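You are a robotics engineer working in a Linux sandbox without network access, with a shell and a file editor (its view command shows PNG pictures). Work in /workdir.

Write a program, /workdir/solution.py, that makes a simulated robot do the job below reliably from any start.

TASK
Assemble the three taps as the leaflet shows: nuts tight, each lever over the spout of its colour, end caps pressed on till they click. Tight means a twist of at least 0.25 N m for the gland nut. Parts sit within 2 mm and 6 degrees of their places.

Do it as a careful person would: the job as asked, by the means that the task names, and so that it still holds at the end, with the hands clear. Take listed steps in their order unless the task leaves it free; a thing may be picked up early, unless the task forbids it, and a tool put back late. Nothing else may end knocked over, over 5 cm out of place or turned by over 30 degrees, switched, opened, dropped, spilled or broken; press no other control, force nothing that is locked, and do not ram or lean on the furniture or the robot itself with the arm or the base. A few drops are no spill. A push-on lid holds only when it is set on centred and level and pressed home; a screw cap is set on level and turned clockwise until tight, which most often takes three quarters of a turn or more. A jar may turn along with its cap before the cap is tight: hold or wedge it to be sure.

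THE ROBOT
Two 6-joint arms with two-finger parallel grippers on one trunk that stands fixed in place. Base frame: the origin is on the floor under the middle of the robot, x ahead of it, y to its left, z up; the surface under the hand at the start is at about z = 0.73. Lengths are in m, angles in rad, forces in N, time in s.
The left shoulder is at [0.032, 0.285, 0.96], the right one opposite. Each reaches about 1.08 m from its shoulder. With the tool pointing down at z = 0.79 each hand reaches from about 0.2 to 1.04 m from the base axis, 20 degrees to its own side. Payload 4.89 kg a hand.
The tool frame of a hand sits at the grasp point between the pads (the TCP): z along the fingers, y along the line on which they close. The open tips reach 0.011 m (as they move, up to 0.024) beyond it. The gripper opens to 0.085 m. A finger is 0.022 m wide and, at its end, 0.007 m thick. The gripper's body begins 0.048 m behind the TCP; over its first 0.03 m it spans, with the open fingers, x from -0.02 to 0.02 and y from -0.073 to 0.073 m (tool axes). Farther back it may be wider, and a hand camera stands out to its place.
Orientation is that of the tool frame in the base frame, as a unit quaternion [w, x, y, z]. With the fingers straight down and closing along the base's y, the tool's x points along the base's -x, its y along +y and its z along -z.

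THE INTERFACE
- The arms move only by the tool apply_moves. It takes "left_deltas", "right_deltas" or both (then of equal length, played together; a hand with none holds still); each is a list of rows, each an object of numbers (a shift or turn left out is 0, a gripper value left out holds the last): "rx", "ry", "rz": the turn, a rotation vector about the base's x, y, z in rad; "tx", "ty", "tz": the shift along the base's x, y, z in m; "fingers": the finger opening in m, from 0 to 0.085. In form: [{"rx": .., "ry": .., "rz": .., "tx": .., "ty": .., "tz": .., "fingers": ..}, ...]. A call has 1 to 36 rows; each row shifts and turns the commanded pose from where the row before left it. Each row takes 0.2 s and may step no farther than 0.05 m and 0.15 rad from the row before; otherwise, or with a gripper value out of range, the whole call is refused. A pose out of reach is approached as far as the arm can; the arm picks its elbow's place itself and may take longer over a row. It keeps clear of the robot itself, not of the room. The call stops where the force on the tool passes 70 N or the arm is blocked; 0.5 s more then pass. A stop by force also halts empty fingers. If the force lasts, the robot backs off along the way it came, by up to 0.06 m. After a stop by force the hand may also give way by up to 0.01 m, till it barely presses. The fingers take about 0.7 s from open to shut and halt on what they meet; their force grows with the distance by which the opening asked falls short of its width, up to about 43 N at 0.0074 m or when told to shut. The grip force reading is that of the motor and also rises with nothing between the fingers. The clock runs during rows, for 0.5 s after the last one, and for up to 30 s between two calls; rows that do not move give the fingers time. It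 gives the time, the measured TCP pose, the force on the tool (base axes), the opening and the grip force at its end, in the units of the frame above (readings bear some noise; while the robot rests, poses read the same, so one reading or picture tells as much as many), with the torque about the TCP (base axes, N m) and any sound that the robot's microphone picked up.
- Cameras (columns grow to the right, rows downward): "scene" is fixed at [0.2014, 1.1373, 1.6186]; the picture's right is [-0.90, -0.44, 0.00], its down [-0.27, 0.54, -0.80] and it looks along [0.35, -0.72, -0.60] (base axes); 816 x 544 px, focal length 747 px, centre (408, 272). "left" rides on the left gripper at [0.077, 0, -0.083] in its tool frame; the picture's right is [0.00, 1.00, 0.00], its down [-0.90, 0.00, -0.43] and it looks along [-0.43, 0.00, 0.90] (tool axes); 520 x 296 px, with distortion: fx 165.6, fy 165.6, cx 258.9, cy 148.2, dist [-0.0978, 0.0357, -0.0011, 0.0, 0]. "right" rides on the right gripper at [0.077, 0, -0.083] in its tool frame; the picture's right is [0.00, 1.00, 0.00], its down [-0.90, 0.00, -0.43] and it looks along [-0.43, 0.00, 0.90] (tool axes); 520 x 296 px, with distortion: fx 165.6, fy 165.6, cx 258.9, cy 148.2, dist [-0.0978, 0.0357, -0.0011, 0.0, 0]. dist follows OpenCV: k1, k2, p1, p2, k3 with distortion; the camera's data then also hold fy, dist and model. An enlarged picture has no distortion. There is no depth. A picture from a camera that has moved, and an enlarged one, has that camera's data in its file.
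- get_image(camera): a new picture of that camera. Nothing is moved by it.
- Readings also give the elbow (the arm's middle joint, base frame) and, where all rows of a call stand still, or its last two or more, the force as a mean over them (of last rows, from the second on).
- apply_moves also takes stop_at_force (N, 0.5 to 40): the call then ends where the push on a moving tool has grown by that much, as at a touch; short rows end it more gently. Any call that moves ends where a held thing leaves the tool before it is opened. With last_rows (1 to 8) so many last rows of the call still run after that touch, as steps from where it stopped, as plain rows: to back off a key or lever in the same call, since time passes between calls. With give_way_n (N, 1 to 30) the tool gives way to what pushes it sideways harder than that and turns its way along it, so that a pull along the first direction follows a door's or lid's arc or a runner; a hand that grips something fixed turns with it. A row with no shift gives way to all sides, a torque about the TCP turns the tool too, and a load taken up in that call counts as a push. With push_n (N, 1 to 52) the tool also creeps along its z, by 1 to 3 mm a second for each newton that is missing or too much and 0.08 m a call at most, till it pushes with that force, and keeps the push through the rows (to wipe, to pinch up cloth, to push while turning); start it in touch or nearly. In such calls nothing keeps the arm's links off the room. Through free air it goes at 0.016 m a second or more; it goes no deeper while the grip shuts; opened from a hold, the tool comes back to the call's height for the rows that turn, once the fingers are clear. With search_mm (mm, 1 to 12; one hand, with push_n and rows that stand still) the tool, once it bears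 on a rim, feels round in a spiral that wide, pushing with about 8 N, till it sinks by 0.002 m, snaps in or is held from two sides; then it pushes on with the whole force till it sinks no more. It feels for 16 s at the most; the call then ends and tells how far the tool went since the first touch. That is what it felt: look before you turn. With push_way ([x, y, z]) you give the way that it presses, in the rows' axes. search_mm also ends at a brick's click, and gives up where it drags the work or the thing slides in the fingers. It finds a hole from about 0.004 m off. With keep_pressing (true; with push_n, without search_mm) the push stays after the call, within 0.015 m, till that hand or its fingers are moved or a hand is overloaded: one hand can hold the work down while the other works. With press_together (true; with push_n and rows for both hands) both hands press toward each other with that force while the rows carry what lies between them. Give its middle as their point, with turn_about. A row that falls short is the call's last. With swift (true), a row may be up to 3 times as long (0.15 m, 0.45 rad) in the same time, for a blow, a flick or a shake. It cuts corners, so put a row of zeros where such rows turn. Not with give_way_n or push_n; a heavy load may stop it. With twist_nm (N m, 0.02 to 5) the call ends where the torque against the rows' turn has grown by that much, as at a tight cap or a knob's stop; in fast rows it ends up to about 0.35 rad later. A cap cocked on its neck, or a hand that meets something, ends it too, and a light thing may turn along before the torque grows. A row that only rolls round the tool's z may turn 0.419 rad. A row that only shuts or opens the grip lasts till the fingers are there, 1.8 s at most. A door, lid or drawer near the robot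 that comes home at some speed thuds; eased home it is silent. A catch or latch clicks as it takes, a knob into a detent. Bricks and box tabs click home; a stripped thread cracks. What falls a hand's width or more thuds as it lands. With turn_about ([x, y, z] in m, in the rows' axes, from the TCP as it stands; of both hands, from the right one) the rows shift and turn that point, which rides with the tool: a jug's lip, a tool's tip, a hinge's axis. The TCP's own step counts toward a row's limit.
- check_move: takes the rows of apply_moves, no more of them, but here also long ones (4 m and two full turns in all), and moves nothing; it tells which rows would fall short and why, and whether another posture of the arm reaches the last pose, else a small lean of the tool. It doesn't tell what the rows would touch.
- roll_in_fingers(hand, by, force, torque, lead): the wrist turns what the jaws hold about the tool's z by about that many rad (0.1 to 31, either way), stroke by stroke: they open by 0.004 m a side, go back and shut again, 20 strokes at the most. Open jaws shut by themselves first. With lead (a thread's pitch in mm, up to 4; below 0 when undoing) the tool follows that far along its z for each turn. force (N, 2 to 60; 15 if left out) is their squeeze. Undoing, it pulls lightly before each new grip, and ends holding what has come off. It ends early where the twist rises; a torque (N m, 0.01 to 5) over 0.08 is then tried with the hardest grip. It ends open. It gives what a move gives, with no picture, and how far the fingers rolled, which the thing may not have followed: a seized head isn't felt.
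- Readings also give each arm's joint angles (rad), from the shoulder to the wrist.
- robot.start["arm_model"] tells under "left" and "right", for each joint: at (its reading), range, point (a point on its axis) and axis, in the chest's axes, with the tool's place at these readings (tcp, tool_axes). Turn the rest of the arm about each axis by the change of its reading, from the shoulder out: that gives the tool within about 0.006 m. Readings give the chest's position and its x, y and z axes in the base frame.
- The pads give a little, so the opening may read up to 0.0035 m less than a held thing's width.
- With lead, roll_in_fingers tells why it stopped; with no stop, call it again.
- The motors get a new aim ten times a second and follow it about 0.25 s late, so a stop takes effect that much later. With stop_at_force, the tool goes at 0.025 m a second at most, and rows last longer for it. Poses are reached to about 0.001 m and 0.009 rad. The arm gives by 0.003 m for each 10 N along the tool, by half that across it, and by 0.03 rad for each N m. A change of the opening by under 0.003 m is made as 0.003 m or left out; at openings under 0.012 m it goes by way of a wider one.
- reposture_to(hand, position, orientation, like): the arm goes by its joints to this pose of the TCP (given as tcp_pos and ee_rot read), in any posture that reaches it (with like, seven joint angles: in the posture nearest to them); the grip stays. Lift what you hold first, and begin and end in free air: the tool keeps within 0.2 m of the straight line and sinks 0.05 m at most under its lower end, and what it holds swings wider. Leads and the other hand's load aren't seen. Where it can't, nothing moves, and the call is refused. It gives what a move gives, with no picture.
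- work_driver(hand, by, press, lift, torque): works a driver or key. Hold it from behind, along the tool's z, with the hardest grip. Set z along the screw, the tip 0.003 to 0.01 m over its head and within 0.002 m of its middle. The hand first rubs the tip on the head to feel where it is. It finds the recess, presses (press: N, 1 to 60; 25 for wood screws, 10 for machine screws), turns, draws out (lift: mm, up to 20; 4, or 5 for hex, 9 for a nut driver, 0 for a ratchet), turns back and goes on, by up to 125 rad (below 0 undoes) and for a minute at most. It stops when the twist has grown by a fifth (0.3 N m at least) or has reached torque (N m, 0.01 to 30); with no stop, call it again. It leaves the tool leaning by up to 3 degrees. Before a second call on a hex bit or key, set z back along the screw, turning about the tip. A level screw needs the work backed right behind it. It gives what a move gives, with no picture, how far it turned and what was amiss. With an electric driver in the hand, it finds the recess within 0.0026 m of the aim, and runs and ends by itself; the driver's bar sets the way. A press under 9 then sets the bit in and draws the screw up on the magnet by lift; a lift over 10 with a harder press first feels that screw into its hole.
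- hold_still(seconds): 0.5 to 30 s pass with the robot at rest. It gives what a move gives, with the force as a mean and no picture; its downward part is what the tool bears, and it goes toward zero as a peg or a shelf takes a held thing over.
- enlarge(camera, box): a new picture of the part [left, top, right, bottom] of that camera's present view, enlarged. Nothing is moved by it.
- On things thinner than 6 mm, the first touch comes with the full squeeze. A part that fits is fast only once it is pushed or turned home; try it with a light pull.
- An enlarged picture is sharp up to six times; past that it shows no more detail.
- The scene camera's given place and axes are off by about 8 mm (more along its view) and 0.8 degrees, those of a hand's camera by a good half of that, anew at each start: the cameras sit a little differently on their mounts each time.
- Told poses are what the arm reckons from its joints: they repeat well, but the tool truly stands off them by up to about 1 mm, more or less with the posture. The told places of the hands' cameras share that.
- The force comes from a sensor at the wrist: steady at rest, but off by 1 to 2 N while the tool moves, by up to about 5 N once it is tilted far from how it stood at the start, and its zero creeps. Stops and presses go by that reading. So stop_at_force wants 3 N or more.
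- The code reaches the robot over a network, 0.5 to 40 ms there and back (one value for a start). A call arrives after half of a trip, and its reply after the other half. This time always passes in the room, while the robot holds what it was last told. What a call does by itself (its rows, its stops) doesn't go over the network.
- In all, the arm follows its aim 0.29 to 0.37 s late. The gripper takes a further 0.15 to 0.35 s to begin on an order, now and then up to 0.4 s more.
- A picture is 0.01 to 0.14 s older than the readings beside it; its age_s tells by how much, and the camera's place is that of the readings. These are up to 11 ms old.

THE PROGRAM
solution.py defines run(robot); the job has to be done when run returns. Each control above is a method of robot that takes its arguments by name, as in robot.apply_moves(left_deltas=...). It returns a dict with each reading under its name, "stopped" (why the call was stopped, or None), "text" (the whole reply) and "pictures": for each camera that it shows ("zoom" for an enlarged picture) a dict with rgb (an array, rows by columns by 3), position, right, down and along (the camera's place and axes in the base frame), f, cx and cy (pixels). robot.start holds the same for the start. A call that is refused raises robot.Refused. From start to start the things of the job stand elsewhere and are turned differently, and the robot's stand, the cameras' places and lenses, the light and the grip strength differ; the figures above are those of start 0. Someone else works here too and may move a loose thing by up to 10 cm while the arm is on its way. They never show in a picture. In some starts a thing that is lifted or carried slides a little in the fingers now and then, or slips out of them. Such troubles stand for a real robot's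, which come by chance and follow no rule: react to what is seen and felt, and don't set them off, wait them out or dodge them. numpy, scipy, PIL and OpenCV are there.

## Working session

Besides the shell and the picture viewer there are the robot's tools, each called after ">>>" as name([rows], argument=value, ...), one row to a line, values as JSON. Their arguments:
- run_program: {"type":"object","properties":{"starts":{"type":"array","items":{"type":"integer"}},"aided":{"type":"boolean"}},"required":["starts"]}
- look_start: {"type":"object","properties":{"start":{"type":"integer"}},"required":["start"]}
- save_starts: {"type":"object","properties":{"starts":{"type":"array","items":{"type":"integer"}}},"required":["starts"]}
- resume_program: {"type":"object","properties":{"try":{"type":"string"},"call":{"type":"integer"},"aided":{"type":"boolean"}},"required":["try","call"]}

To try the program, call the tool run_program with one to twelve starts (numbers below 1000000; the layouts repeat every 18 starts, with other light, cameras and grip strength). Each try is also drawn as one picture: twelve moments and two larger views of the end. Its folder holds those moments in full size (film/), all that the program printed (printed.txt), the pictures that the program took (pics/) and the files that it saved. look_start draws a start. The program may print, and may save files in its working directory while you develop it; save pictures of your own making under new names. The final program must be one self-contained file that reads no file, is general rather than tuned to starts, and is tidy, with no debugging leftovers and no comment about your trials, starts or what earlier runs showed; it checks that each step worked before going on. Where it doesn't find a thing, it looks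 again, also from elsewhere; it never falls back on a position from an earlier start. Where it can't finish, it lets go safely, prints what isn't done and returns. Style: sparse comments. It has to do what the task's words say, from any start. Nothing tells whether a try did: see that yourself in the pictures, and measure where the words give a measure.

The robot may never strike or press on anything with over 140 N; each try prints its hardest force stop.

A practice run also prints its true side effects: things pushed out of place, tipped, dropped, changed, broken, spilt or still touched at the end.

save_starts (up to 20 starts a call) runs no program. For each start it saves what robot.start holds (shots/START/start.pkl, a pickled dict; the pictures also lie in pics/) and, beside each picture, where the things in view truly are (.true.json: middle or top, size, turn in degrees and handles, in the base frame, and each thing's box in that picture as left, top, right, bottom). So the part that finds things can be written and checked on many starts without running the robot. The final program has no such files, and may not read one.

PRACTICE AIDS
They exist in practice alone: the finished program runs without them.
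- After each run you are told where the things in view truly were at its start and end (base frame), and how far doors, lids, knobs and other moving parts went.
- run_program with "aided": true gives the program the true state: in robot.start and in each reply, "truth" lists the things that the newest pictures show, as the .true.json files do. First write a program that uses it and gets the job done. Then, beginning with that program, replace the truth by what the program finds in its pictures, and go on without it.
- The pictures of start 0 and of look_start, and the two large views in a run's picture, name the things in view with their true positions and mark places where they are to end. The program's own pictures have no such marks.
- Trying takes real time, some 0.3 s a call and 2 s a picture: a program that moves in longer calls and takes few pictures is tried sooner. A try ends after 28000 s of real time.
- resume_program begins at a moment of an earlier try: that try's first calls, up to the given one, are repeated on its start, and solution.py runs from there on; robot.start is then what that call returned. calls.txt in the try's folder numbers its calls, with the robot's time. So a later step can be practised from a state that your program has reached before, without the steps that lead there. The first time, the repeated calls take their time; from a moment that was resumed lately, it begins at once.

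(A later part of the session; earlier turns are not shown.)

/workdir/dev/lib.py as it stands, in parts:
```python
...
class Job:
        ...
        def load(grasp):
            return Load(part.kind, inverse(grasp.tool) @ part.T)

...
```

View /tmp/m.png

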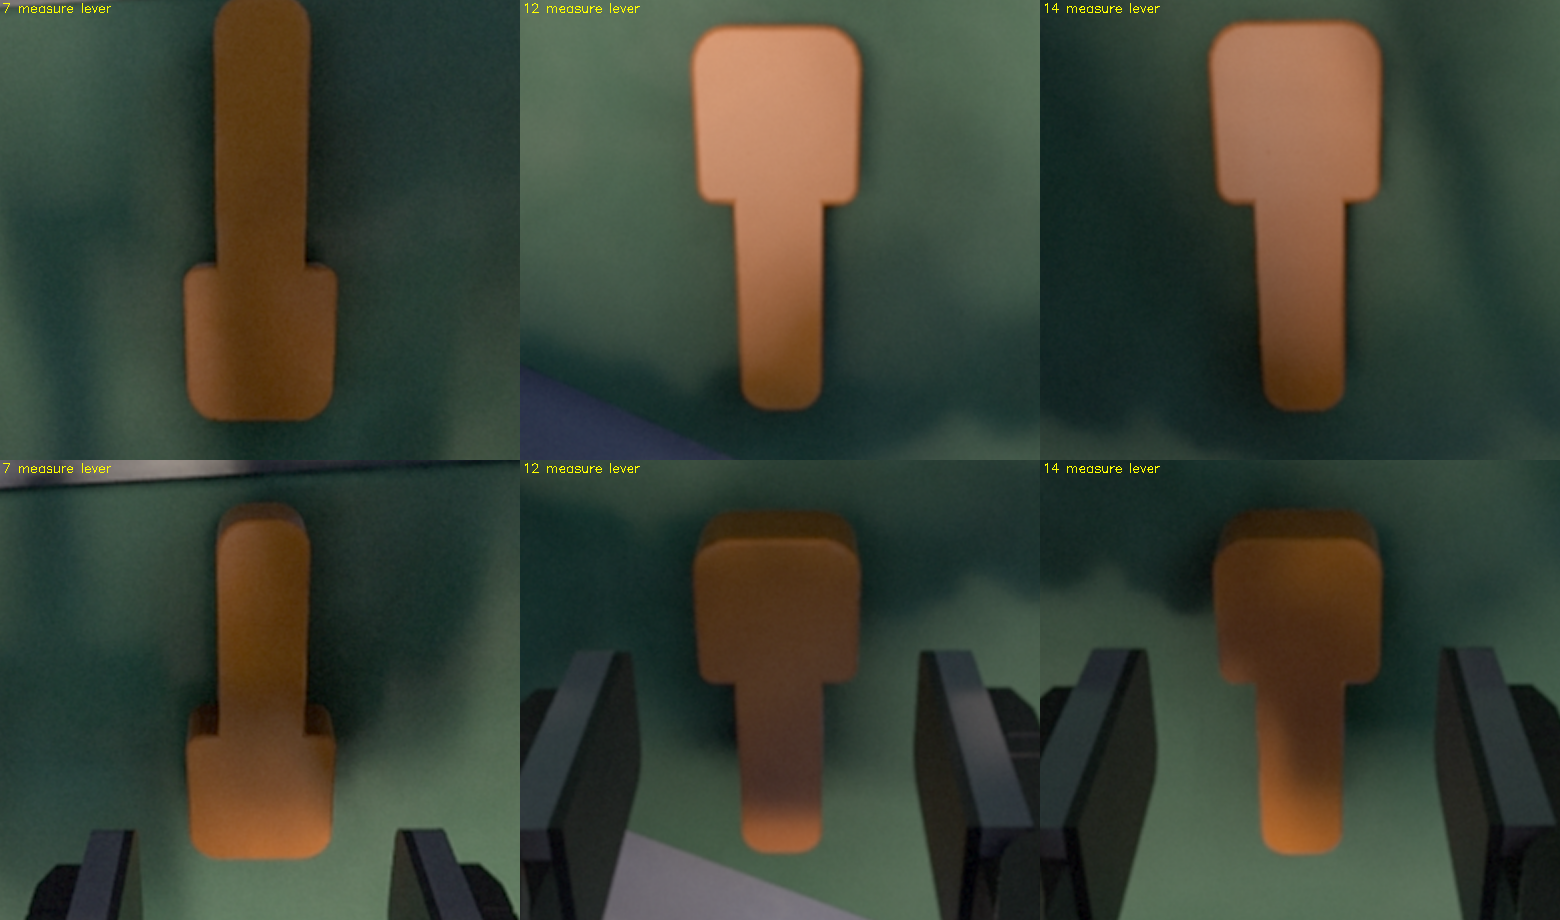

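```bash
cd /workdir; f(){ echo "== $1"; awk -v a=$2 -v b=$3 '$1>=a && $1<=b' runs/025_start$1/trace.txt | grep -v -E "^ +[0-9]+ {6}($4)" | grep -E "$5" | sed 's/  */ /g' | cut -c1-150; }; f 186 1405 1850 'cart|seal|gland|collar|end' 'lever \[ ?(9[0-9][0-9]\.. +-2|7)|MOUNT|pick|held|set down|unload|left the|measured' | head -50; grep 'calibrated' runs/025_start186/trace.txt;  grep -m3 ' parts: ' runs/025_start186/trace.txt; grep ' parts: ' runs/025_start168/trace.txt | head -3
```

```text
== 186
 1409 held [ 0.7 -1. 26.8] d [-0.1 -0.1 0.1] tilt 8.7 score 0.74
 1415 set down left lever [777.9 286.2 744. ] tilt0 yaw-100 s1.00 w-0.08 sh1.51
 1418 measured lever [777.8 286.5 744.6] tilt0 yaw-100 s1.06 w0.01 sh2.12 [0.86, 0.8] moved 0.4 
 1418 pick left facing -10 pitch 0 open 40 cost 0.00
 1425 {'stop_at_force': 12} z 750.0 F [ 0.7 0.3 -0.6] o 0.0 g 26 ['stopped in row 4 (left hand): the held thing left the tool; the commanded pose is n
 1430 unloaded [795.8 283.9 775.3]
 1437 lever [777.1 286.6 743.6] tilt1 yaw-100 s1.14 w0.01 sh2.20
 1437 lever [ 918.8 -230.8 743.7] tilt0 yaw-4 s1.03 w0.55 sh2.27
 1437 MOUNT lever 0 real 2101 cpu 304
 1455 measured lever [777.6 286.5 744.1] tilt0 yaw-100 s1.05 w0.01 sh1.98 [0.84, 0.79] moved 0.6 
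 1455 pick left facing -10 pitch 0 open 40 cost 0.00
 1464 held [-0.6 -0.9 25.4] d [-0.1 -0.9 -0.2] tilt 0.7 score 0.76
 1470 held [-0.5 -0.9 25.4] d [ 0.1 -0.1 -0. ] tilt 0.7 score 0.77
 1479 {'push_n': 8, 'search_mm': 3} foot [-0.4 1.6 24.9] F [1.4 1.4 1.1] o 26.8 g 32 ['the left tool went since the first touch: [-0.0007, 0.0009, -0.
 1484 MOUNT lever 1 real 2140 cpu 306
 1504 lever [ 918.2 -230.2 743.4] tilt0 yaw-4 s0.88 w0.44 sh2.01
 1504 MOUNT lever 1 real 2169 cpu 322
 1526 lever [ 918.1 -229.8 743.4] tilt0 yaw-4 s0.72 w0.42 sh1.85
 1526 MOUNT lever 1 real 2203 cpu 343
 1555 lever [ 918.6 -230.4 743.2] tilt1 yaw-4 s0.61 w0.40 sh2.02
 1555 MOUNT lever 1 real 2237 cpu 361
 1650 lever [ 918.4 -230.6 743.5] tilt0 yaw-4 s0.90 w0.50 sh1.90
 1650 lever [736.2 723.5 743.9] tilt90 yaw-165 s0.56 w0.01 sh1.10
 1650 MOUNT lever 1 real 2381 cpu 451
 1695 lever [ 918.1 -229.8 743.4] tilt1 yaw-4 s0.72 w0.42 sh1.89
 1695 lever [736.2 723.5 743.9] tilt90 yaw-165 s0.56 w0.01 sh1.10
 1695 MOUNT lever 1 real 2421 cpu 470
 1722 lever [ 918.4 -230.3 743.1] tilt1 yaw-4 s0.61 w0.39 sh2.00
 1722 lever [736.2 723.5 743.9] tilt90 yaw-165 s0.56 w0.01 sh1.10
 1722 MOUNT lever 1 real 2449 cpu 488
 1746 lever [736.2 723.5 743.9] tilt90 yaw-165 s0.56 w0.01 sh1.10
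 1746 MOUNT lever 1 real 2476 cpu 504
 1839 lever [ 918.3 -230.3 743.4] tilt0 yaw-4 s0.92 w0.49 sh2.02
 1839 lever [788.4 153.8 759.8] tilt89 yaw67 s0.68 w-0.01 sh1.83
 1839 lever [709.5 98.6 759.7] tilt90 yaw63 s0.68 w-0.08 sh0.46
 1839 lever [736.2 723.5 743.9] tilt90 yaw-165 s0.56 w0.01 sh1.10
 1839 MOUNT lever 1 real 2622 cpu 599
    80 calibrated left [  3.5   1.8 -10.8  -1.7   8.1  -1.4] [945.2  94.6 826.7 850.6  98.7 826.3 755.7 102.7 826.1]
   160 calibrated right [ 2.2 -1.3 -4.4 -4.2  4.5  2.6] [ 741.8 -237.6  737.8]
   251 calibrated left [  3.8   1.3 -10.8  -3.    6.8  -1. ] [696.7 120.5 823.7 791.9 121.3 824.6 887.1 122.1 825.4]
    91 parts: 9 mat [840.1 191.3] [347.  921.3] leaflet [-110.  360.]
   160 parts: 18 mat [841.3 195.3] [349.5 920.4] leaflet [-110.  360.]
   320 parts: 17 mat [841.3 195.3] [349.5 920.4] leaflet [-110.  360.]
    94 parts: 10 mat [834.9 195.6] [356.  912.4] leaflet [-140.  330.]
   164 parts: 23 mat [839.8 196.4] [349.3 918.6] leaflet [-130.  340.]
  1166 parts: 12 mat [839.8 196.4] [349.3 918.6] leaflet [-130.  340.]
```

```bash
cd /workdir; grep -E 'gland nut \[|SURVEY|SEARCH' runs/025_start166/trace.txt | sed 's/  */ /g' | cut -c1-110; python3 -c "
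import json;d=json.load(open('/workdir/shots/4/pics/000_scene.true.json'));print([(t['centre'],t['tilt']) for t in d['things'] if 'nut' in t['name']])"
```

```text
 0 SURVEY 0
 162 gland nut [588.7 400. 746.7] tilt0 yaw0 s1.08 w0.33 sh2.45
 162 gland nut [516.4 357.2 745.1] tilt16 yaw-0 s1.01 w0.34 sh0.65
 428 measured gland nut [588.8 400.1 747.7] tilt0 yaw-0 s0.93 w0.34 sh1.78 [0.74, 0.76] moved 0.2 
 572 measured gland nut [517.4 357.5 744.6] tilt18 yaw-0 s0.94 w0.35 sh1.95 [0.91, 0.65] moved 1.2 
 718 SURVEY 0
 770 gland nut [767.8 296.5 756.2] tilt0 yaw0 s0.61 w0.44 sh0.93
 806 measured gland nut [763.4 303.6 750.5] tilt4 yaw-0 s0.13 w-0.03 sh1.53 [0.17, 0.02] moved 8.1 FAIL
 806 SEARCH [767.8 296.5 756.2] 1
 816 gland nut [769.8 223.5 756.1] tilt0 yaw0 s0.63 w0.45 sh1.17
 816 SEARCH [769.8 223.5 756.1] 2
 852 gland nut [769.8 223.5 756.1] tilt0 yaw0 s0.63 w0.45 sh1.17
 886 SURVEY 3
 950 gland nut [415.7 553.2 740.6] tilt1 yaw180 s1.09 w0.36 sh1.04
 950 gland nut [769.8 223.5 756.1] tilt0 yaw0 s0.63 w0.45 sh1.17
 985 measured gland nut [415.5 553.6 741. ] tilt0 yaw180 s1.00 w0.36 sh0.90 [0.86, 0.76] moved 0.6 
[([0.517, 0.357, 0.746], 16), ([0.589, 0.399, 0.748], 0)]
```

```bash
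cd /workdir; f(){ echo "== $1"; awk -v a=$2 -v b=$3 '$1>=a && $1<=b' runs/025_start$1/trace.txt | grep -v -E "^ +[0-9]+ {6}($4)" | grep -E "$5" | sed -e 's/  */ /g; s/; the commanded pose.*//; s/stopped in row//' | cut -c1-140; }; f 170 520 640 'lever|seal|gland|collar|end' 'cartridge \[|MOUNT|pick|held|set down|unload|left the|measured'; f 170 1610 1730 'cart|lever|seal|gland|collar' 'cap \[|MOUNT|pick|held|set down|unload|left the|measured'; f 167 1520 1545 'cart' 'pick|held|unload|left the|measured|fingers|force'; f 174 325 345 'cart' 'pick|held|unload|left the|measured|fingers|force'; f 169 395 410 'cart' 'pick|held|unload|left the|measured|fingers|force'
```

```text
== 170
 526 measured cartridge [730.9 396.8 749.2] tilt90 yaw-13 s0.92 w0.41 sh1.13 [0.52, 0.44] moved 1.2 
 545 measured cartridge [731.8 396.7 751.1] tilt89 yaw-13 s1.28 w0.42 sh0.65 [0.64, 0.68] moved 1.1 
 566 measured cartridge [730.8 396.8 749.9] tilt89 yaw-13 s0.92 w0.36 sh1.19 [0.52, 0.43] moved 1.1 
 580 cartridge [734.1 397.4 746.8] tilt94 yaw-14 s0.56 w0.31 sh0.55
 580 MOUNT cartridge 2 real 1132 cpu 196
 604 measured cartridge [730.8 397.3 749.8] tilt91 yaw170 s0.93 w0.35 sh1.49 [0.51, 0.45] moved 3.1 
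 623 measured cartridge [731.9 396.9 750.9] tilt89 yaw167 s1.29 w0.40 sh0.64 [0.66, 0.68] moved 0.9 
== 170
 1615 held [-1.2 0.8 26.2] d [-1.3 0.8 -0.3] tilt 0.1 score 0.52
 1618 move z 916.2 F [-0.2 -1. 1. ] o 0.0 g 27 ['heard: thud', ' 11 (left hand): the held thing left the tool
 1618 TROUBLE Trouble('the left arm was stopped:  11 (left hand): the held thing left the tool
 1623 unloaded [681.1 -23.8 942.1]
 1630 end cap [838.8 -99.8 747.1] tilt90 yaw0 s0.78 w-0.11 sh1.96
 1630 end cap [ 638.8 -298.9 735.7] tilt0 yaw-0 s0.72 w-0.06 sh0.66
 1630 MOUNT end cap 1 real 2151 cpu 267
 1643 measured end cap [ 637.7 -298.4 735.8] tilt177 yaw-180 s0.52 w-0.20 sh0.88 [0.48, 0.45] moved 1.5 FAIL
 1661 end cap [ 638.7 -299.4 733.8] tilt179 yaw-0 s0.81 w0.01 sh1.32
 1661 end cap [838.8 -99.8 747.1] tilt90 yaw0 s0.78 w-0.11 sh1.96
 1661 MOUNT end cap 1 real 2176 cpu 275
 1675 measured end cap [ 839.3 -101.8 747.6] tilt86 yaw-120 s0.68 w-0.14 sh1.02 [0.67, 0.54] moved 9.0 
 1675 pick right facing -120 pitch -36 open 32 cost 1.07
 1689 held [-0.2 0.2 28.2] d [-3. 0.2 1.4] tilt 36.0 score 0.54
 1695 held [ 0. -0.2 27.8] d [ 0.3 -0.3 -0.4] tilt 36.0 score 0.54
 1701 set down right end cap [648.4 -37.2 742.9] tilt0 yaw33 s1.00 w-0.02 sh1.05
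 1718 measured end cap [646.5 -37.4 743.4] tilt0 yaw33 s0.66 w-0.12 sh2.09 [0.63, 0.56] moved 2.0 
 1718 pick left facing -45 pitch 0 open 32 cost 0.01
 1726 held [-1.2 0.8 25. ] d [-0.9 0.8 -0.4] tilt 0.4 score 0.62
== 167
 1521 measured end cap [696.6 -74.4 744. ] tilt0 yaw-0 s0.72 w-0.16 sh2.28 [0.69, 0.61] moved 0.5 
 1521 pick left facing -45 pitch 0 open 32 cost 0.01
 1525 {'stop_at_force': 5} tcp [696.8 -74.5 763.9] F [-0.3 0. 1.6] o 32.0 g 0 
 1526 {'fingers': 0.0} tcp [696.8 -74.5 764. ] F [-0.1 0.2 1.3] o 18.8 g 26 
 1528 {'stop_at_force': 12} z 750.3 F [-0.4 0.2 0.6] o 18.8 g 26 
 1529 held [-0.7 0.7 25.4] d [-0.9 0.7 -0. ] tilt 0.7 score 0.55
 1535 held [-3.5 2.9 25.4] d [-2.8 2.2 -0. ] tilt 0.7 score 0.35
== 174
 333 measured cartridge [954.4 507.8 741. ] tilt90 yaw101 s1.14 w0.39 sh0.77 [0.58, 0.61] moved 0.4 
 333 pick left facing 11 pitch -108 open 29 cost 1.99
 339 {'stop_at_force': 5} tcp [954.8 508.1 764.7] F [0.2 0.3 0.1] o 28.3 g 0 
 341 {'fingers': 0.0} tcp [954.7 508.1 764.8] F [0.3 0.6 0.4] o 15.7 g 41 
 342 {'stop_at_force': 12} z 752.8 F [ 0.3 0.9 -0.7] o 15.7 g 41 
 343 move z 789.4 F [ 0.3 0.2 -0.3] o 0.0 g 33 [' 5 (left hand): the held thing left the tool
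== 169
 398 measured sealing ring [817.7 647.9 738.3] tilt20 yaw-0 s1.05 w0.04 sh0.27 [0.75, 0.8] moved 0.4 
 398 pick left facing 89 pitch 0 open 42 cost 0.12
 404 {'stop_at_force': 5} tcp [817.3 654.8 757.9] F [-1.4 1.6 0.7] o 41.3 g 0 
 405 {'fingers': 0.025} tcp [817.3 654.8 758. ] F [-1. 1.8 0.8] o 22.4 g 16 
 406 {'fingers': 0.0415} z 734.4 F [-1.5 1.4 0.7] o 42.0 g 0 
```

```bash
cd /workdir && wc -l src/*.py && cat src/60_job.py
```

```text
  105 src/10_geometry.py
  225 src/20_vision.py
  125 src/30_shapes.py
  365 src/35_parts.py
  231 src/40_arm.py
  297 src/50_bench.py
  589 src/60_job.py
 1937 total


# ---------------------------------------------------------------- the job

TWISTS = (0.4, 0.4, 0.4, 0.4, 0.34, 0.34, 0.3, 0.3)  # the later ones are for pads that slip on the nut
RING_SQUEEZE = 0.025
ATTEMPTS = 10
CALIBRATION_POSES = (  # facing, lean, ahead, aside, height
    (0, 0, 0.05, 0, 0.10), (0, -0.4, 0, 0, 0.12), (0, 0.5, -0.04, 0, 0.12), (1.3, 0, 0.02, 0, 0.09),
    (2.6, 0, 0.04, 0, 0.09), (0.6, 0, 0, 0.09, 0.12), (0, 0, 0.03, 0, 0.22), (-0.6, 0, 0, -0.09, 0.12),
    (-1.3, 0, 0.02, 0, 0.09), (-2.6, 0, 0.04, 0, 0.09))

Errand = namedtuple("Errand", "arm grasp release upright")


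class Job:
    """The worker is the arm nearer to the bar; the helper passes it what lies beyond its reach."""

    def __init__(self, robot):
        readings = dict(robot.start)
        self.troubles = (Trouble, robot.Refused, ValueError)
        self.bench = Bench(rough_mat(robot.start["pictures"]["scene"]))
        self.arms = [Arm(robot, readings, side, self.bench.mat) for side in ("left", "right")]
        self.worker, self.helper = self.arms

    # ------------------------------------------------------------ getting about

    def park(self, arm):
        """Draws the hand back along its lane, and then aside, close to the robot."""
        if not arm.parked:
            self.travel(arm, arm.gate, alone=False)
            arm.go(arm.rest)
            arm.parked = True

    def travel(self, arm, goal, opening=None, alone=True):
        """Takes the hand to the goal, over whatever stands between."""
        if alone:
            self.park(self.arms[arm is self.arms[0]])
        if arm.parked:
            arm.go(arm.gate)
            arm.parked = False
        room, start = Room(self.bench), arm.tool
        boxes = arm.bulk(max(arm.opening, opening or 0))
        best = None
        for rise in (None, 0, 0.02, 0.04, 0.07, 0.1, 0.14, 0.18):
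            route = [goal]
            if rise is not None:
                level = max(start[2, 3], goal[2, 3]) + rise
                route = [arm.within_reach(shifted(T, (level - T[2, 3]) * UP)) for T in (start, goal)] + route
            elif apart(start[:3, 3], goal[:3, 3]) > 0.12 and min(start[2, 3], goal[2, 3]) < RIM_TOP + 0.06:
                continue
            margin = min(room.clearance(T, boxes) for T in arm.course(route, 0.015)[len(route) // 2])
            if best is None or margin > best[0] + MM:
                best = margin, route
            if margin > 0.018:
                break
        stride = 0.025 if arm.load else 0.04
        stopped = arm.go(*best[1], stride=stride, fingers=opening)
        if not stopped and np.linalg.norm(arm.tool[:3, 3] - goal[:3, 3]) > 0.003:
            stopped = arm.go(goal, stride=stride)
        if stopped:
            raise Trouble(f"the {arm.side} arm was stopped: {stopped}")

    def free(self, arm, tool, gap=0.012):
        return Room(self.bench).clearance(tool, arm.bulk(arm.opening)) > gap and arm.reaches(tool)

    def look(self, arm, point, radius):
        view = arm.look(point, radius)
        if self.bench.taps:
            view.hiders.append((BAR, self.bench.bar))
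        return view

    # ------------------------------------------------------------ looking round

    def overlook(self, points, arms, attempt=0):
        """Pictures from well above these points, each by the nearest of the arms; each attempt faces another way."""
        views = []
        for arm in arms[::-1]:
            for point in points:
                if arm is not min(arms, key=lambda other: apart(other.base, point)):
                    continue
                facing = 0.4 * arm.outward(point) + (0, 0.7, -0.7)[attempt % 3]
                ideal = pose([*point[:2] + 0.04 * along(facing)[:2], TABLE + 0.25], downward(facing))
                shifts = [[0, aside, 0] - back * along(arm.outward(point))
                          for back in np.arange(0, 0.3, 0.02) for aside in (0, 0.05, -0.05, 0.1, -0.1)]
                nearby = (shifted(ideal, shift) for shift in sorted(shifts, key=np.linalg.norm))
                tool = next((T for T in nearby if self.free(arm, T, 0.05)), None)
                if tool is not None:
                    self.travel(arm, tool, None if arm.load else 0.085)
                    views.append(self.look(arm, point, 0.125))
        return views

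    def tiles(self, margin):
        mat = self.bench.mat
        across, lengthwise = mat.half + [-0.02, 0.02] + margin
        columns = np.linspace(-lengthwise, lengthwise, 2 + int(2 * lengthwise / 0.25))
        rows = np.linspace(-across, across + 0.02, 2 + int(2 * across / 0.2))
        return carry(mat.T, [(x, y, 0) for k, y in enumerate(columns) for x in rows[::(-1) ** k]])

    def calibrate(self, arm, marks):
        """Looks at the marks, (shape, pose) each, from all round; gives their places and corrects the camera's mount."""
        fit = MountFit(marks, arm.mount)
        middle = fit.places.mean(0)
        for facing, lean, ahead, aside, height in CALIBRATION_POSES:
            facing += arm.outward(middle)
            place = middle + spin(facing) @ [ahead, aside, height]
            place[2] = max(place[2], TABLE + 0.13)
            tool = arm.within_reach(pose(place, downward(facing, lean)))
            if self.free(arm, tool, 0.025):
                self.travel(arm, tool)
                fit.add([(index, arm.look(place, 0.04)) for index, place in enumerate(fit.places)
                         if arm.sees(arm.tool, place, 0.02)])
        if not fit.holds():
            raise Missing(f"the {arm.side} camera could not be checked")
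        arm.mount[:], arm.calibrated = fit.mount, True
        return fit.places

    def survey(self, attempt):
        """Finds the bar, the mat, the leaflet and the parts; later attempts look wider."""
        bench = self.bench
        views = self.overlook(self.tiles(min(0.02 * attempt, 0.12)), self.arms, attempt)
        if not self.worker.calibrated:
            if not bench.find_bar(views):
                raise Missing("the bar is not to be seen")
            self.worker, self.helper = sorted(self.arms, key=lambda arm: max(apart(arm.base, T[:3, 3]) for T in bench.taps))
            bench.set_taps(self.calibrate(self.worker, [(HOUSING, tap) for tap in bench.taps]))
        if not bench.colours:
            bench.read_colours(self.overlook([tap[:3, 3] for tap in bench.taps], [self.worker], attempt))
        if not self.helper.calibrated:
            bench.survey_floor(views)
            bench.note_parts([view for view in views if view.mount is self.helper.mount])
            marks = [part for part in bench.parts if not part.kind.keyed and part.score > 0.8 and part.tilt < 3 * DEG]
            for part in sorted(marks, key=lambda part: abs(apart(self.helper.base, part.middle) - 0.6))[:3]:
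                with contextlib.suppress(Missing):
                    self.calibrate(self.helper, [(part.kind.shape, part.T)])
                    break
        for view in views:
            view.remount(view.mount)
        bench.survey_floor(views)
        bench.note_parts(views)

    def search(self, point, attempt):
        """Looks again for parts round this point."""
        arms = [self.worker] if apart(self.worker.base, point) < 0.9 else self.arms
        spots = [np.r_[point[:2] + [x, y], MAT_TOP] for x, y in ((-0.07, -0.05), (0.07, -0.05), (0.07, 0.05), (-0.07, 0.05))]
        self.bench.note_parts(self.overlook(spots, arms, attempt))

    def two_views(self, arm, point, radius, last, opening=None):
        """Close pictures of the point from one side, and then from the pose `last`."""
        asides = (shifted(last, spin(facing_of(last)) @ [ahead, aside, up]) for up in (0.01, 0.04, 0.08)
                  for ahead, aside in ((0.06, 0), (0.03, 0.06), (0.03, -0.06), (0, 0.07), (0, -0.07)))
        asides = (T for T in asides if arm.sees(T, point, 0.01) and not self.bench.hides(point, arm.eye(T)))
        views = []
        for tool in [*itertools.islice((T for T in asides if self.free(arm, T, 0.02)), 1), last]:
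            self.travel(arm, tool, opening)
            views.append(self.look(arm, point, radius))
        return views

    def inspect(self, arm, part, grasp):
        """Measures the part, ending over it."""
        views = self.two_views(arm, part.middle, part.kind.size + 0.018, above(grasp, part), grasp.opening)
        seen = measure(part, views, self.bench)
        self.bench.parts.remove(part)
        if seen is None:
            self.bench.doubted.append(part)
            raise Missing(f"the {part.kind.name} is not where it was", part.middle)
        self.bench.parts.append(seen)
        return seen

    def sight_tap(self, index, tool):
        """Measures the tap's place from near this pose of the tool, past what the hand holds."""
        arm, bench = self.worker, self.bench
        stack, tap = STACKS[bench.stages[index]], bench.taps[index]
        top = tap[:3, 3] + 0.015 * UP * (bench.stages[index] > 0)

        def in_sight(T):
            points, _ = stack.edges(tap, arm.eye(T))
            return arm.sees(T, top, 0.015) * np.mean(unhidden(points, arm.eye(T), arm.hiders(T)))

        poses = [arm.within_reach(shifted(tool, spin(facing_of(tool)) @ [ahead, aside, up])) for up in (0.04, 0.07)
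                 for ahead, aside in ((0, 0), (0.035, 0), (0.065, 0), (0.02, 0.05), (0.02, -0.05))]
        self.travel(arm, max((T for T in poses if self.free(arm, T)), key=lambda T: min(in_sight(T), 0.85), default=poses[0]))
        T, score = locate(stack, [tap], [self.look(arm, top, 0.04)], 0.012, [0.02, 0.02, 0.0003, 0.001, 0.001, 0.03])
        if score < 0.33:
            return False
        moved = (T - tap)[:3, 3] * [1, 1, 0]
        bench.taps[index] = shifted(tap, moved)
        return np.linalg.norm(moved) < 0.004

    def find_bar_again(self):
        bench = self.bench
        for spread in (0.08, 0.15):
            near = carry(bench.bar, [(x * spread, y * spread, 0) for x, y in ((-1, -1), (1, -1), (1, 1), (-1, 1))])
            if bench.find_bar(self.overlook(near * [1, 1, 0] + MAT_TOP * UP, [self.worker])):
                return
        raise Trouble("the bar is not where it was")

    def on_tap(self, index, views):
        """The tap's next part, if the views show it there and no longer show what it covers."""
        tap, stage = self.bench.taps[index], self.bench.stages[index]
        kind, stack = KINDS[stage], STACKS[stage]
        below, _ = locate(stack, [tap], views, 0.003, [0.002, 0.002, 0.001, 0.001, 0.001, 0.05])
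        for view in views:
            view.hiders.append((stack, tap))
        play = [0.001, 0.001, 0.004, 0.03, 0.03, 0.1]
        guesses = [tap @ pose(height * UP) for height in np.arange(kind.seat, entry(kind), 0.004)]
        low, high = (Part(kind, locate(kind.shape, some, views, 0.005, play)[0], views) for some in (guesses[:1], guesses[1:]))
        part = high if high.score > low.score + 0.05 else low
        for view in views:
            view.hiders.pop()
        there = part.score > 0.6 and apart(part.T[:3, 3], tap[:3, 3]) < 0.005
        return part if there and showing_through(stack, below, views, (kind.shape, part.T)) < 0.38 else None

    def examine_tap(self, index):
        arm, tap = self.worker, self.bench.taps[index]
        kind = KINDS[self.bench.stages[index]]
        top = carry(tap, (kind.seat + kind.height) * UP)
        tool = arm.within_reach(pose(tap[:3, 3] + 0.105 * UP, downward(arm.outward(top))))
        return self.on_tap(index, self.two_views(arm, top, kind.size + 0.025, tool, 0.07))

    # ------------------------------------------------------------ taking and setting down

    def pick(self, arm, part, grasp, rise=0.012):
        kind, hover = part.kind, above(grasp, part)
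        self.travel(arm, hover, grasp.opening)
        if abs(arm.opening - grasp.opening) > 0.003:
            arm.grip(grasp.opening)
        if arm.go(grasp.tool, stride=0.004, stop_at_force=5):
            arm.go(arm.tool @ pose(-MM * UP))
        if pad_cover(kind, part.T, arm.tool) > 2 * MM:
            arm.grip(RING_SQUEEZE if kind is RINGS else 0)
            arm.load = Load(kind, centred(kind, inverse(arm.tool) @ part.T))
        self.bench.parts = [other for other in self.bench.parts if other is not part]
        if not arm.holds():
            self.let_go(arm, grasp.opening, hover)
            raise Missing(f"the {kind.name} was missed", part.middle)
        if arm.go(shifted(arm.tool, rise * UP), stride=0.005, stop_at_force=12) and arm.holds():
            self.let_go(arm, grasp.opening, hover)
            raise Missing(f"the {kind.name} is caught", part.middle)
        if arm.holds() and hover[2, 3] > arm.tool[2, 3]:
            arm.go(arm.within_reach(shifted(hover, 0.005 * UP)), stride=0.015)
        self.check_load(arm)

    def let_go(self, arm, opening, then):
        arm.grip(opening)
        arm.load = None
        arm.go(arm.within_reach(then), stride=0.02)

    def check_load(self, arm):
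        """Measures how the part sits between the fingers."""
        kind, held = arm.load
        if arm.holds():
            view = arm.look(carry(arm.tool @ held, kind.middle), kind.size + 0.014)
            view.hiders = view.hiders[:1]
            T, score = measure_held(kind, held, arm.opening, view)
            if score > 0.45 * kind.usual:
                arm.load = Load(kind, T)
                return
        raise Trouble(f"the {kind.name} is not in the hand as it was")

    def placing(self, arm, load, spots, upright):
        """Where the arm can set the part down so that the worker can go on with it."""
        spots = [spot for spot in spots if apart(arm.base, spot) < 0.9][:24:2]
        return next((tool for spot in spots for tool in placings(arm, load, spot, self.bench, self.worker, upright)), None)

    def set_down(self, arm, tool):
        kind, before = arm.load
        self.travel(arm, shifted(tool, 0.03 * UP))
        self.check_load(arm)
        arm.go(shifted(tool @ before @ inverse(arm.load.T), 0.008 * UP), stride=0.01)
        arm.touch(-0.016 * UP, 4)
        T = arm.tool @ arm.load.T
        self.let_go(arm, arm.load.width + 0.013, arm.tool @ pose(-(0.03 + 0.5 * kind.height) * UP))
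        part = Part(kind, self.bench.mat.rests(kind, T)[0], [arm.look(carry(T, kind.middle), kind.size + 0.02)])
        part.score = max(part.score, 1.0)
        self.bench.parts.append(part)
        if part.tilt > 45 * DEG:
            self.bench.fallen.add(kind)
        return part

    def unload(self, arm):
        """Sets down by feel whatever the fingers still hold; tells where to look for it."""
        kind, held = arm.load
        self.bench.fallen.add(kind)
        arm.call("hold_still", seconds=1)
        if arm.grips():
            arm.go(arm.within_reach(shifted(arm.tool, max(0, RIM_TOP + 0.14 - arm.tool[2, 3]) * UP)), stride=0.01)
            spots = free_spots(self.bench, self.worker, kind, arm.tool[:3, 3])
            tool = self.placing(arm, arm.load, spots, True)
            if tool is None:
                spot = min(spots[:100], key=lambda spot: max(apart(arm.base, spot), 0.8))
                tool = pose(spot + 0.03 * UP, downward(arm.outward(spot)))
                tool = shifted(tool, np.linalg.norm(held[:3, 3]) * UP)
            with contextlib.suppress(Trouble):
                self.travel(arm, arm.within_reach(shifted(tool, 0.045 * UP)))
                arm.touch(-0.1 * UP, 4)
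        place = arm.tool[:3, 3]
        self.let_go(arm, max(arm.opening, arm.load.width) + 0.013, arm.tool @ pose(-0.06 * UP))
        return place

    def plan(self, part, index):
        """How to take the part; one that cannot go straight to the tap is first set down nearer, or righted."""
        def load(grasp):
            return Load(part.kind, inverse(grasp.tool) @ part.T)

        if part.tilt < 45 * DEG:
            tap = self.bench.taps[index]
            direct = [(grasp.cost + 0.2 * self.worker.askew(tool), grasp)
                      for grasp in itertools.islice(grasps(self.worker, part, self.bench, square=True), 6)
                      for tool in itertools.islice(fittings(self.worker, load(grasp), tap), 1)]
            if direct:
                return Errand(self.worker, min(direct, key=lambda option: option[0])[1], None, True)
        choices = [(arm, grasp) for arm in (self.worker, self.helper) if apart(arm.base, part.middle) < 1.12
                   for grasp in itertools.islice(grasps(arm, part, self.bench), 30)]
        choices.sort(key=lambda choice: choice[1].cost)
        spots = free_spots(self.bench, self.worker, part.kind, part.middle, part)
        for upright in (True, False)[:1 + (part.tilt > 45 * DEG)]:
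            for arm, grasp in choices:
                lean = abs(grasp.pitch) if upright else abs(math.pi / 2 - abs(grasp.pitch))
                tool = self.placing(arm, load(grasp), spots, upright) if lean < 56 * DEG else None
                if tool is not None:
                    return Errand(arm, grasp, tool, upright)
        return None

    def fetch(self, index):
        """Gets the tap's next part into the worker's hand."""
        bench = self.bench
        kind = KINDS[bench.stages[index]]
        colour = bench.colours[index] if kind is LEVERS else None
        parts = bench.loose(kind, colour)
        if not parts:
            raise Missing(f"no {colour or 'further'} {kind.name} is to be seen")
        parts.sort(key=lambda part: part.tilt + apart(self.worker.base, part.middle) + 5 * max(0, 0.8 - part.score))
        part, errand = next(((part, errand) for part in parts if (errand := self.plan(part, index))), (parts[0], None))
        for _ in range(10):
            if errand is None:
                break
            foreseen = errand
            part = self.inspect(errand.arm, part, errand.grasp)
            if colour not in (None, part.colour):
                raise Trouble("that lever has another colour")
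            errand = self.plan(part, index)
            if errand is None or errand.arm is not foreseen.arm:
                continue
            self.pick(errand.arm, part, errand.grasp)
            if errand.release is None:
                return
            spots = free_spots(bench, self.worker, kind, part.middle)
            release = self.placing(errand.arm, errand.arm.load, spots, errand.upright)
            part = self.set_down(errand.arm, errand.release if release is None else release)
            errand = self.plan(part, index)
        bench.doubted.append(part)
        raise Missing(f"the {kind.name} cannot be taken where it lies", part.middle)

    def take_off(self, index, part):
        """Lifts a part that has stuck on its way down off the tap."""
        arm, kind, axes = self.worker, part.kind, part.T[:3, :3]
        closings = [side * axes[:, 0] for side in SIGNS] + [along(arm.outward(part.middle) + math.pi / 2)] * (not kind.keyed)
        tools = [grasp_pose(part, frame(closing, -axes[:, 2]), 0, 0, self.bench.mat) for closing in closings]
        tool = min(tools, key=arm.askew)
        rise = self.bench.taps[index][2, 3] + entry(kind) + 0.01 - part.T[2, 3]
        self.pick(arm, part, Grasp(tool, kind.width + 0.013, 0, 0), rise)

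    # ------------------------------------------------------------ moving the bar

    def slide_bar(self, shift):
        """Slides the bar over the mat by one of its empty housings."""
        arm, bench = self.worker, self.bench
        tools = [bench.taps[index] @ pose((tip_reach(0.038) - 0.032) * UP, downward(side * math.pi / 2))
                 for index in (1, 0, 2) for side in SIGNS if bench.stages[index] == 0]
        tool = next((T for T in tools if arm.reaches(T, shifted(T, shift), shifted(T, 0.06 * UP))), None)
        if tool is None:
            return
        self.travel(arm, shifted(tool, 0.06 * UP), 0.058)
        if not arm.go(tool, stride=0.004, stop_at_force=6) and abs(arm.grip(0) - 0.038) < 0.005:
            start = arm.tool[:3, 3]
            arm.go(shifted(arm.tool, shift), stride=0.003, stop_at_force=40)
            bench.set_taps([tap[:3, 3] + (arm.tool[:3, 3] - start) * [1, 1, 0] for tap in bench.taps])
        self.let_go(arm, 0.058, shifted(arm.tool, 0.07 * UP))
        bench.set_taps(self.calibrate(arm, [(STACKS[stage], tap) for stage, tap in zip(bench.stages, bench.taps)]))

    def draw_bar_near(self):
        """Draws the bar toward the worker, if that cannot get straight over each tap."""
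        arm, bench = self.worker, self.bench

        def served(shift, spare):
            places = [tap[:3, 3] + shift + 0.078 * UP for tap in bench.taps]
            return arm.reaches(*(pose(place + spare * along(arm.outward(place)), downward(arm.outward(place))) for place in places))

        def clear(shift):
            points = np.vstack([carry(part.T, kind.shape.points) for kind in KINDS for part in bench.loose(kind)])
            points = carry(inverse(shifted(bench.bar, shift)), points)[:, :2]
            return not ((points > PLATE[:2, 0] - 0.006) & (points < PLATE[:2, 1] + 0.006)).all(1).any()

        if not served(np.zeros(3), 0.004):
            far = max((tap[:3, 3] for tap in bench.taps), key=lambda place: apart(arm.base, place))
            shifts = (-length * along(arm.outward(far) + angle) for length in np.arange(0.02, 0.16, 0.005)
                      for angle in (0, 0.3, -0.3, 0.6, -0.6))
            shift = next((shift for shift in shifts if served(shift, 0.02) and clear(shift)), None)
            if shift is not None:
                self.slide_bar(shift)

    # ------------------------------------------------------------ fitting

    def foot(self, index):
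        """The height of the held part's foot over the tap's rim."""
        return (self.worker.tool @ self.worker.load.T)[2, 3] - self.bench.taps[index][2, 3]

    def fitting(self, index):
        tool = next(fittings(self.worker, self.worker.load, self.bench.taps[index]), None)
        if tool is None:
            raise Trouble("the tap is out of reach")
        return tool

    def sink(self, index):
        """Presses the held part down lightly, feeling round if it sticks; tells whether it has arrived."""
        arm, kind = self.worker, self.worker.load.kind
        arm.touch((kind.seat - entry(kind) - 0.008) * UP)
        for options in ({}, {"search_mm": 3}):
            for _ in range(5):
                if not arm.holds():
                    return False
                before = self.foot(index)
                arm.push(8, **options)
                options = {}
                if self.foot(index) > before - 0.0015:
                    break
            if self.foot(index) < home(kind):
                return arm.holds()
        return False

    def lower(self, index):
        """Lowers the held part onto the tap until it is home."""
        arm = self.worker
        kind = arm.load.kind
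        for _ in range(4):
            if not self.sight_tap(index, self.fitting(index)):
                self.find_bar_again()
                if not (self.sight_tap(index, self.fitting(index)) or self.sight_tap(index, self.fitting(index))):
                    raise Trouble("the tap is not to be seen")
            self.check_load(arm)
            if between(arm.load.T[:3, 2], -UP) > 12 * DEG or pad_cover(kind, arm.load.T, np.eye(4)) < 2 * MM:
                raise Trouble(f"the {kind.name} has slid in the fingers")
            tool = self.fitting(index)
            self.travel(arm, arm.within_reach(shifted(tool, 0.02 * UP)))
            arm.settle(tool, arm.load.T[:3, 3])
            if self.sink(index):
                return
            if arm.holds():
                arm.go(shifted(arm.tool, (entry(kind) + 0.01 - self.foot(index)) * UP), stride=0.005, stop_at_force=15)
            self.check_load(arm)
        raise Trouble(f"the {kind.name} does not go home")

    def tighten(self, index, nut):
        arm = self.worker
        tool = pose([*self.bench.taps[index][:2, 3], nut[2, 3] + 0.0245], downward(facing_of(arm.tool)))
        if not arm.load:
            self.travel(arm, arm.within_reach(shifted(tool, 0.07 * UP)), NUTS.width + 0.016)
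            arm.go(shifted(tool, 0.04 * UP))
            if arm.go(tool, stride=0.004, stop_at_force=5):
                raise Trouble("the fingers do not get round the gland nut")
        elif np.hypot(*arm.load.T[:2, 3]) > 0.0025 or between(arm.tool[:3, 2], -UP) > 2 * DEG:
            arm.grip(NUTS.width + 0.016)
            arm.settle(tool, [0, 0, 0.02])
        arm.load = None
        stops = 0
        for twist in TWISTS:
            reply = arm.call("roll_in_fingers", hand=arm.side, by=25, force=25, torque=twist, lead=2)
            stops += "twist" in (reply["stopped"] or "")
            if stops == 2:
                break
        return stops > 0

    def press_cap(self, index):
        """Presses till the cap clicks, first as it is held and then with the fingertips."""
        def clicked():
            return any("snap" in sound or "click" in sound for sound in arm.sounds)

        arm = self.worker
        top = self.bench.taps[index][:3, 3] + (CAPS.seat + CAPS.height) * UP
        if arm.load:
            arm.push(26)
            self.let_go(arm, CAPS.width + 0.013, shifted(arm.tool, 0.03 * UP))
        for force in (26, 36):
            if not clicked():
                tool = pose(top + (tip_reach(0) + 0.012) * UP, downward(facing_of(arm.tool)))
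                self.travel(arm, arm.within_reach(shifted(tool, 0.02 * UP)))
                arm.grip(0)
                arm.settle(tool, tip_reach(0) * UP)
                arm.touch(-0.018 * UP)
                arm.push(force)
                arm.go(arm.within_reach(shifted(arm.tool, 0.03 * UP)))
        return clicked()

    def mount(self, index, part):
        """Puts the next part on the tap; `part` is given where that already sits there."""
        arm, bench = self.worker, self.bench
        tap, kind = bench.taps[index], KINDS[bench.stages[index]]
        if part is None or part.T[2, 3] - tap[2, 3] > home(kind):
            if part is None:
                self.draw_bar_near()
                self.fetch(index)
            else:
                self.take_off(index, part)
            arm.sounds.clear()
            self.lower(index)
        tap, T = bench.taps[index], arm.tool @ arm.load.T if arm.load else part.T
        fast = self.tighten(index, T) if kind is NUTS else self.press_cap(index) if kind is CAPS else True
        clear = shifted(arm.tool, (tap[2, 3] + 0.095 - arm.tool[2, 3]) * UP)
        self.let_go(arm, max(arm.opening, kind.width + 0.013), clear)

        def seated(part):
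            return part is not None and abs(part.T[2, 3] - tap[2, 3] - kind.seat) < 0.003

        view = self.look(arm, carry(tap, (kind.seat + 0.7 * kind.height) * UP), kind.size + 0.015)
        if not (fast and (seated(self.on_tap(index, [view])) or seated(self.examine_tap(index)))):
            raise Trouble(f"the {kind.name} is not seated")
        bench.stages[index] += 1

    # ------------------------------------------------------------ the whole job

    def recover(self, trouble, index, attempt):
        """Empties the hands and looks again for what went astray; gives the part if it is on the tap."""
        bench, missing = self.bench, isinstance(trouble, Missing)
        tap, places = bench.taps[index][:3, 3], list(trouble.args[1:]) if missing else []
        if missing:
            at_tap = any(apart(place, tap) < 0.02 for place in places)
        else:
            at_tap = apart(self.worker.tool[:3, 3], tap) < 0.1
        places += [self.unload(arm) for arm in self.arms if arm.load]
        thorough = attempt % 4 == 3 or missing and not places
        part = self.examine_tap(index) if at_tap or thorough else None
        if part is None:
            if at_tap or thorough:
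                bench.fallen.add(KINDS[bench.stages[index]])
            if thorough:
                del bench.doubted[:-1]
                self.survey(attempt)
            elif places or at_tap:
                self.search((places or [tap])[-1], attempt)
        return part

    def step(self, index):
        """Fits the tap's next part, in several attempts if need be."""
        trouble = None
        for attempt in range(ATTEMPTS):
            try:
                return self.mount(index, self.recover(trouble, index, attempt - 1) if trouble else None)
            except self.troubles as error:
                trouble = error
        print(f"Tap {index + 1}: {trouble.args[0]}.")
        self.empty_hands()

    def empty_hands(self):
        for arm in self.arms:
            if arm.load:
                with contextlib.suppress(*self.troubles):
                    self.unload(arm)

    def assemble(self):
        bench = self.bench
        for attempt in range(4):
            with contextlib.suppress(*self.troubles):
                self.survey(attempt)
                break
        if not bench.colours:
            print("The bar with the taps was not found.")
            return
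        for stage, index in itertools.product(range(len(KINDS)), range(3)):
            if bench.stages[index] == stage:
                self.step(index)

    def finish(self):
        """Leaves the hands empty and clear, and tells what is not done."""
        self.empty_hands()
        for arm in self.arms:
            with contextlib.suppress(*self.troubles):
                self.park(arm)
        for index, stage in enumerate(self.bench.stages):
            if stage < len(KINDS):
                print(f"Not done on tap {index + 1}: {', '.join(kind.name for kind in KINDS[stage:])}.")


def run(robot):
    job = Job(robot)
    try:
        job.assemble()
    finally:
        job.finish()
```

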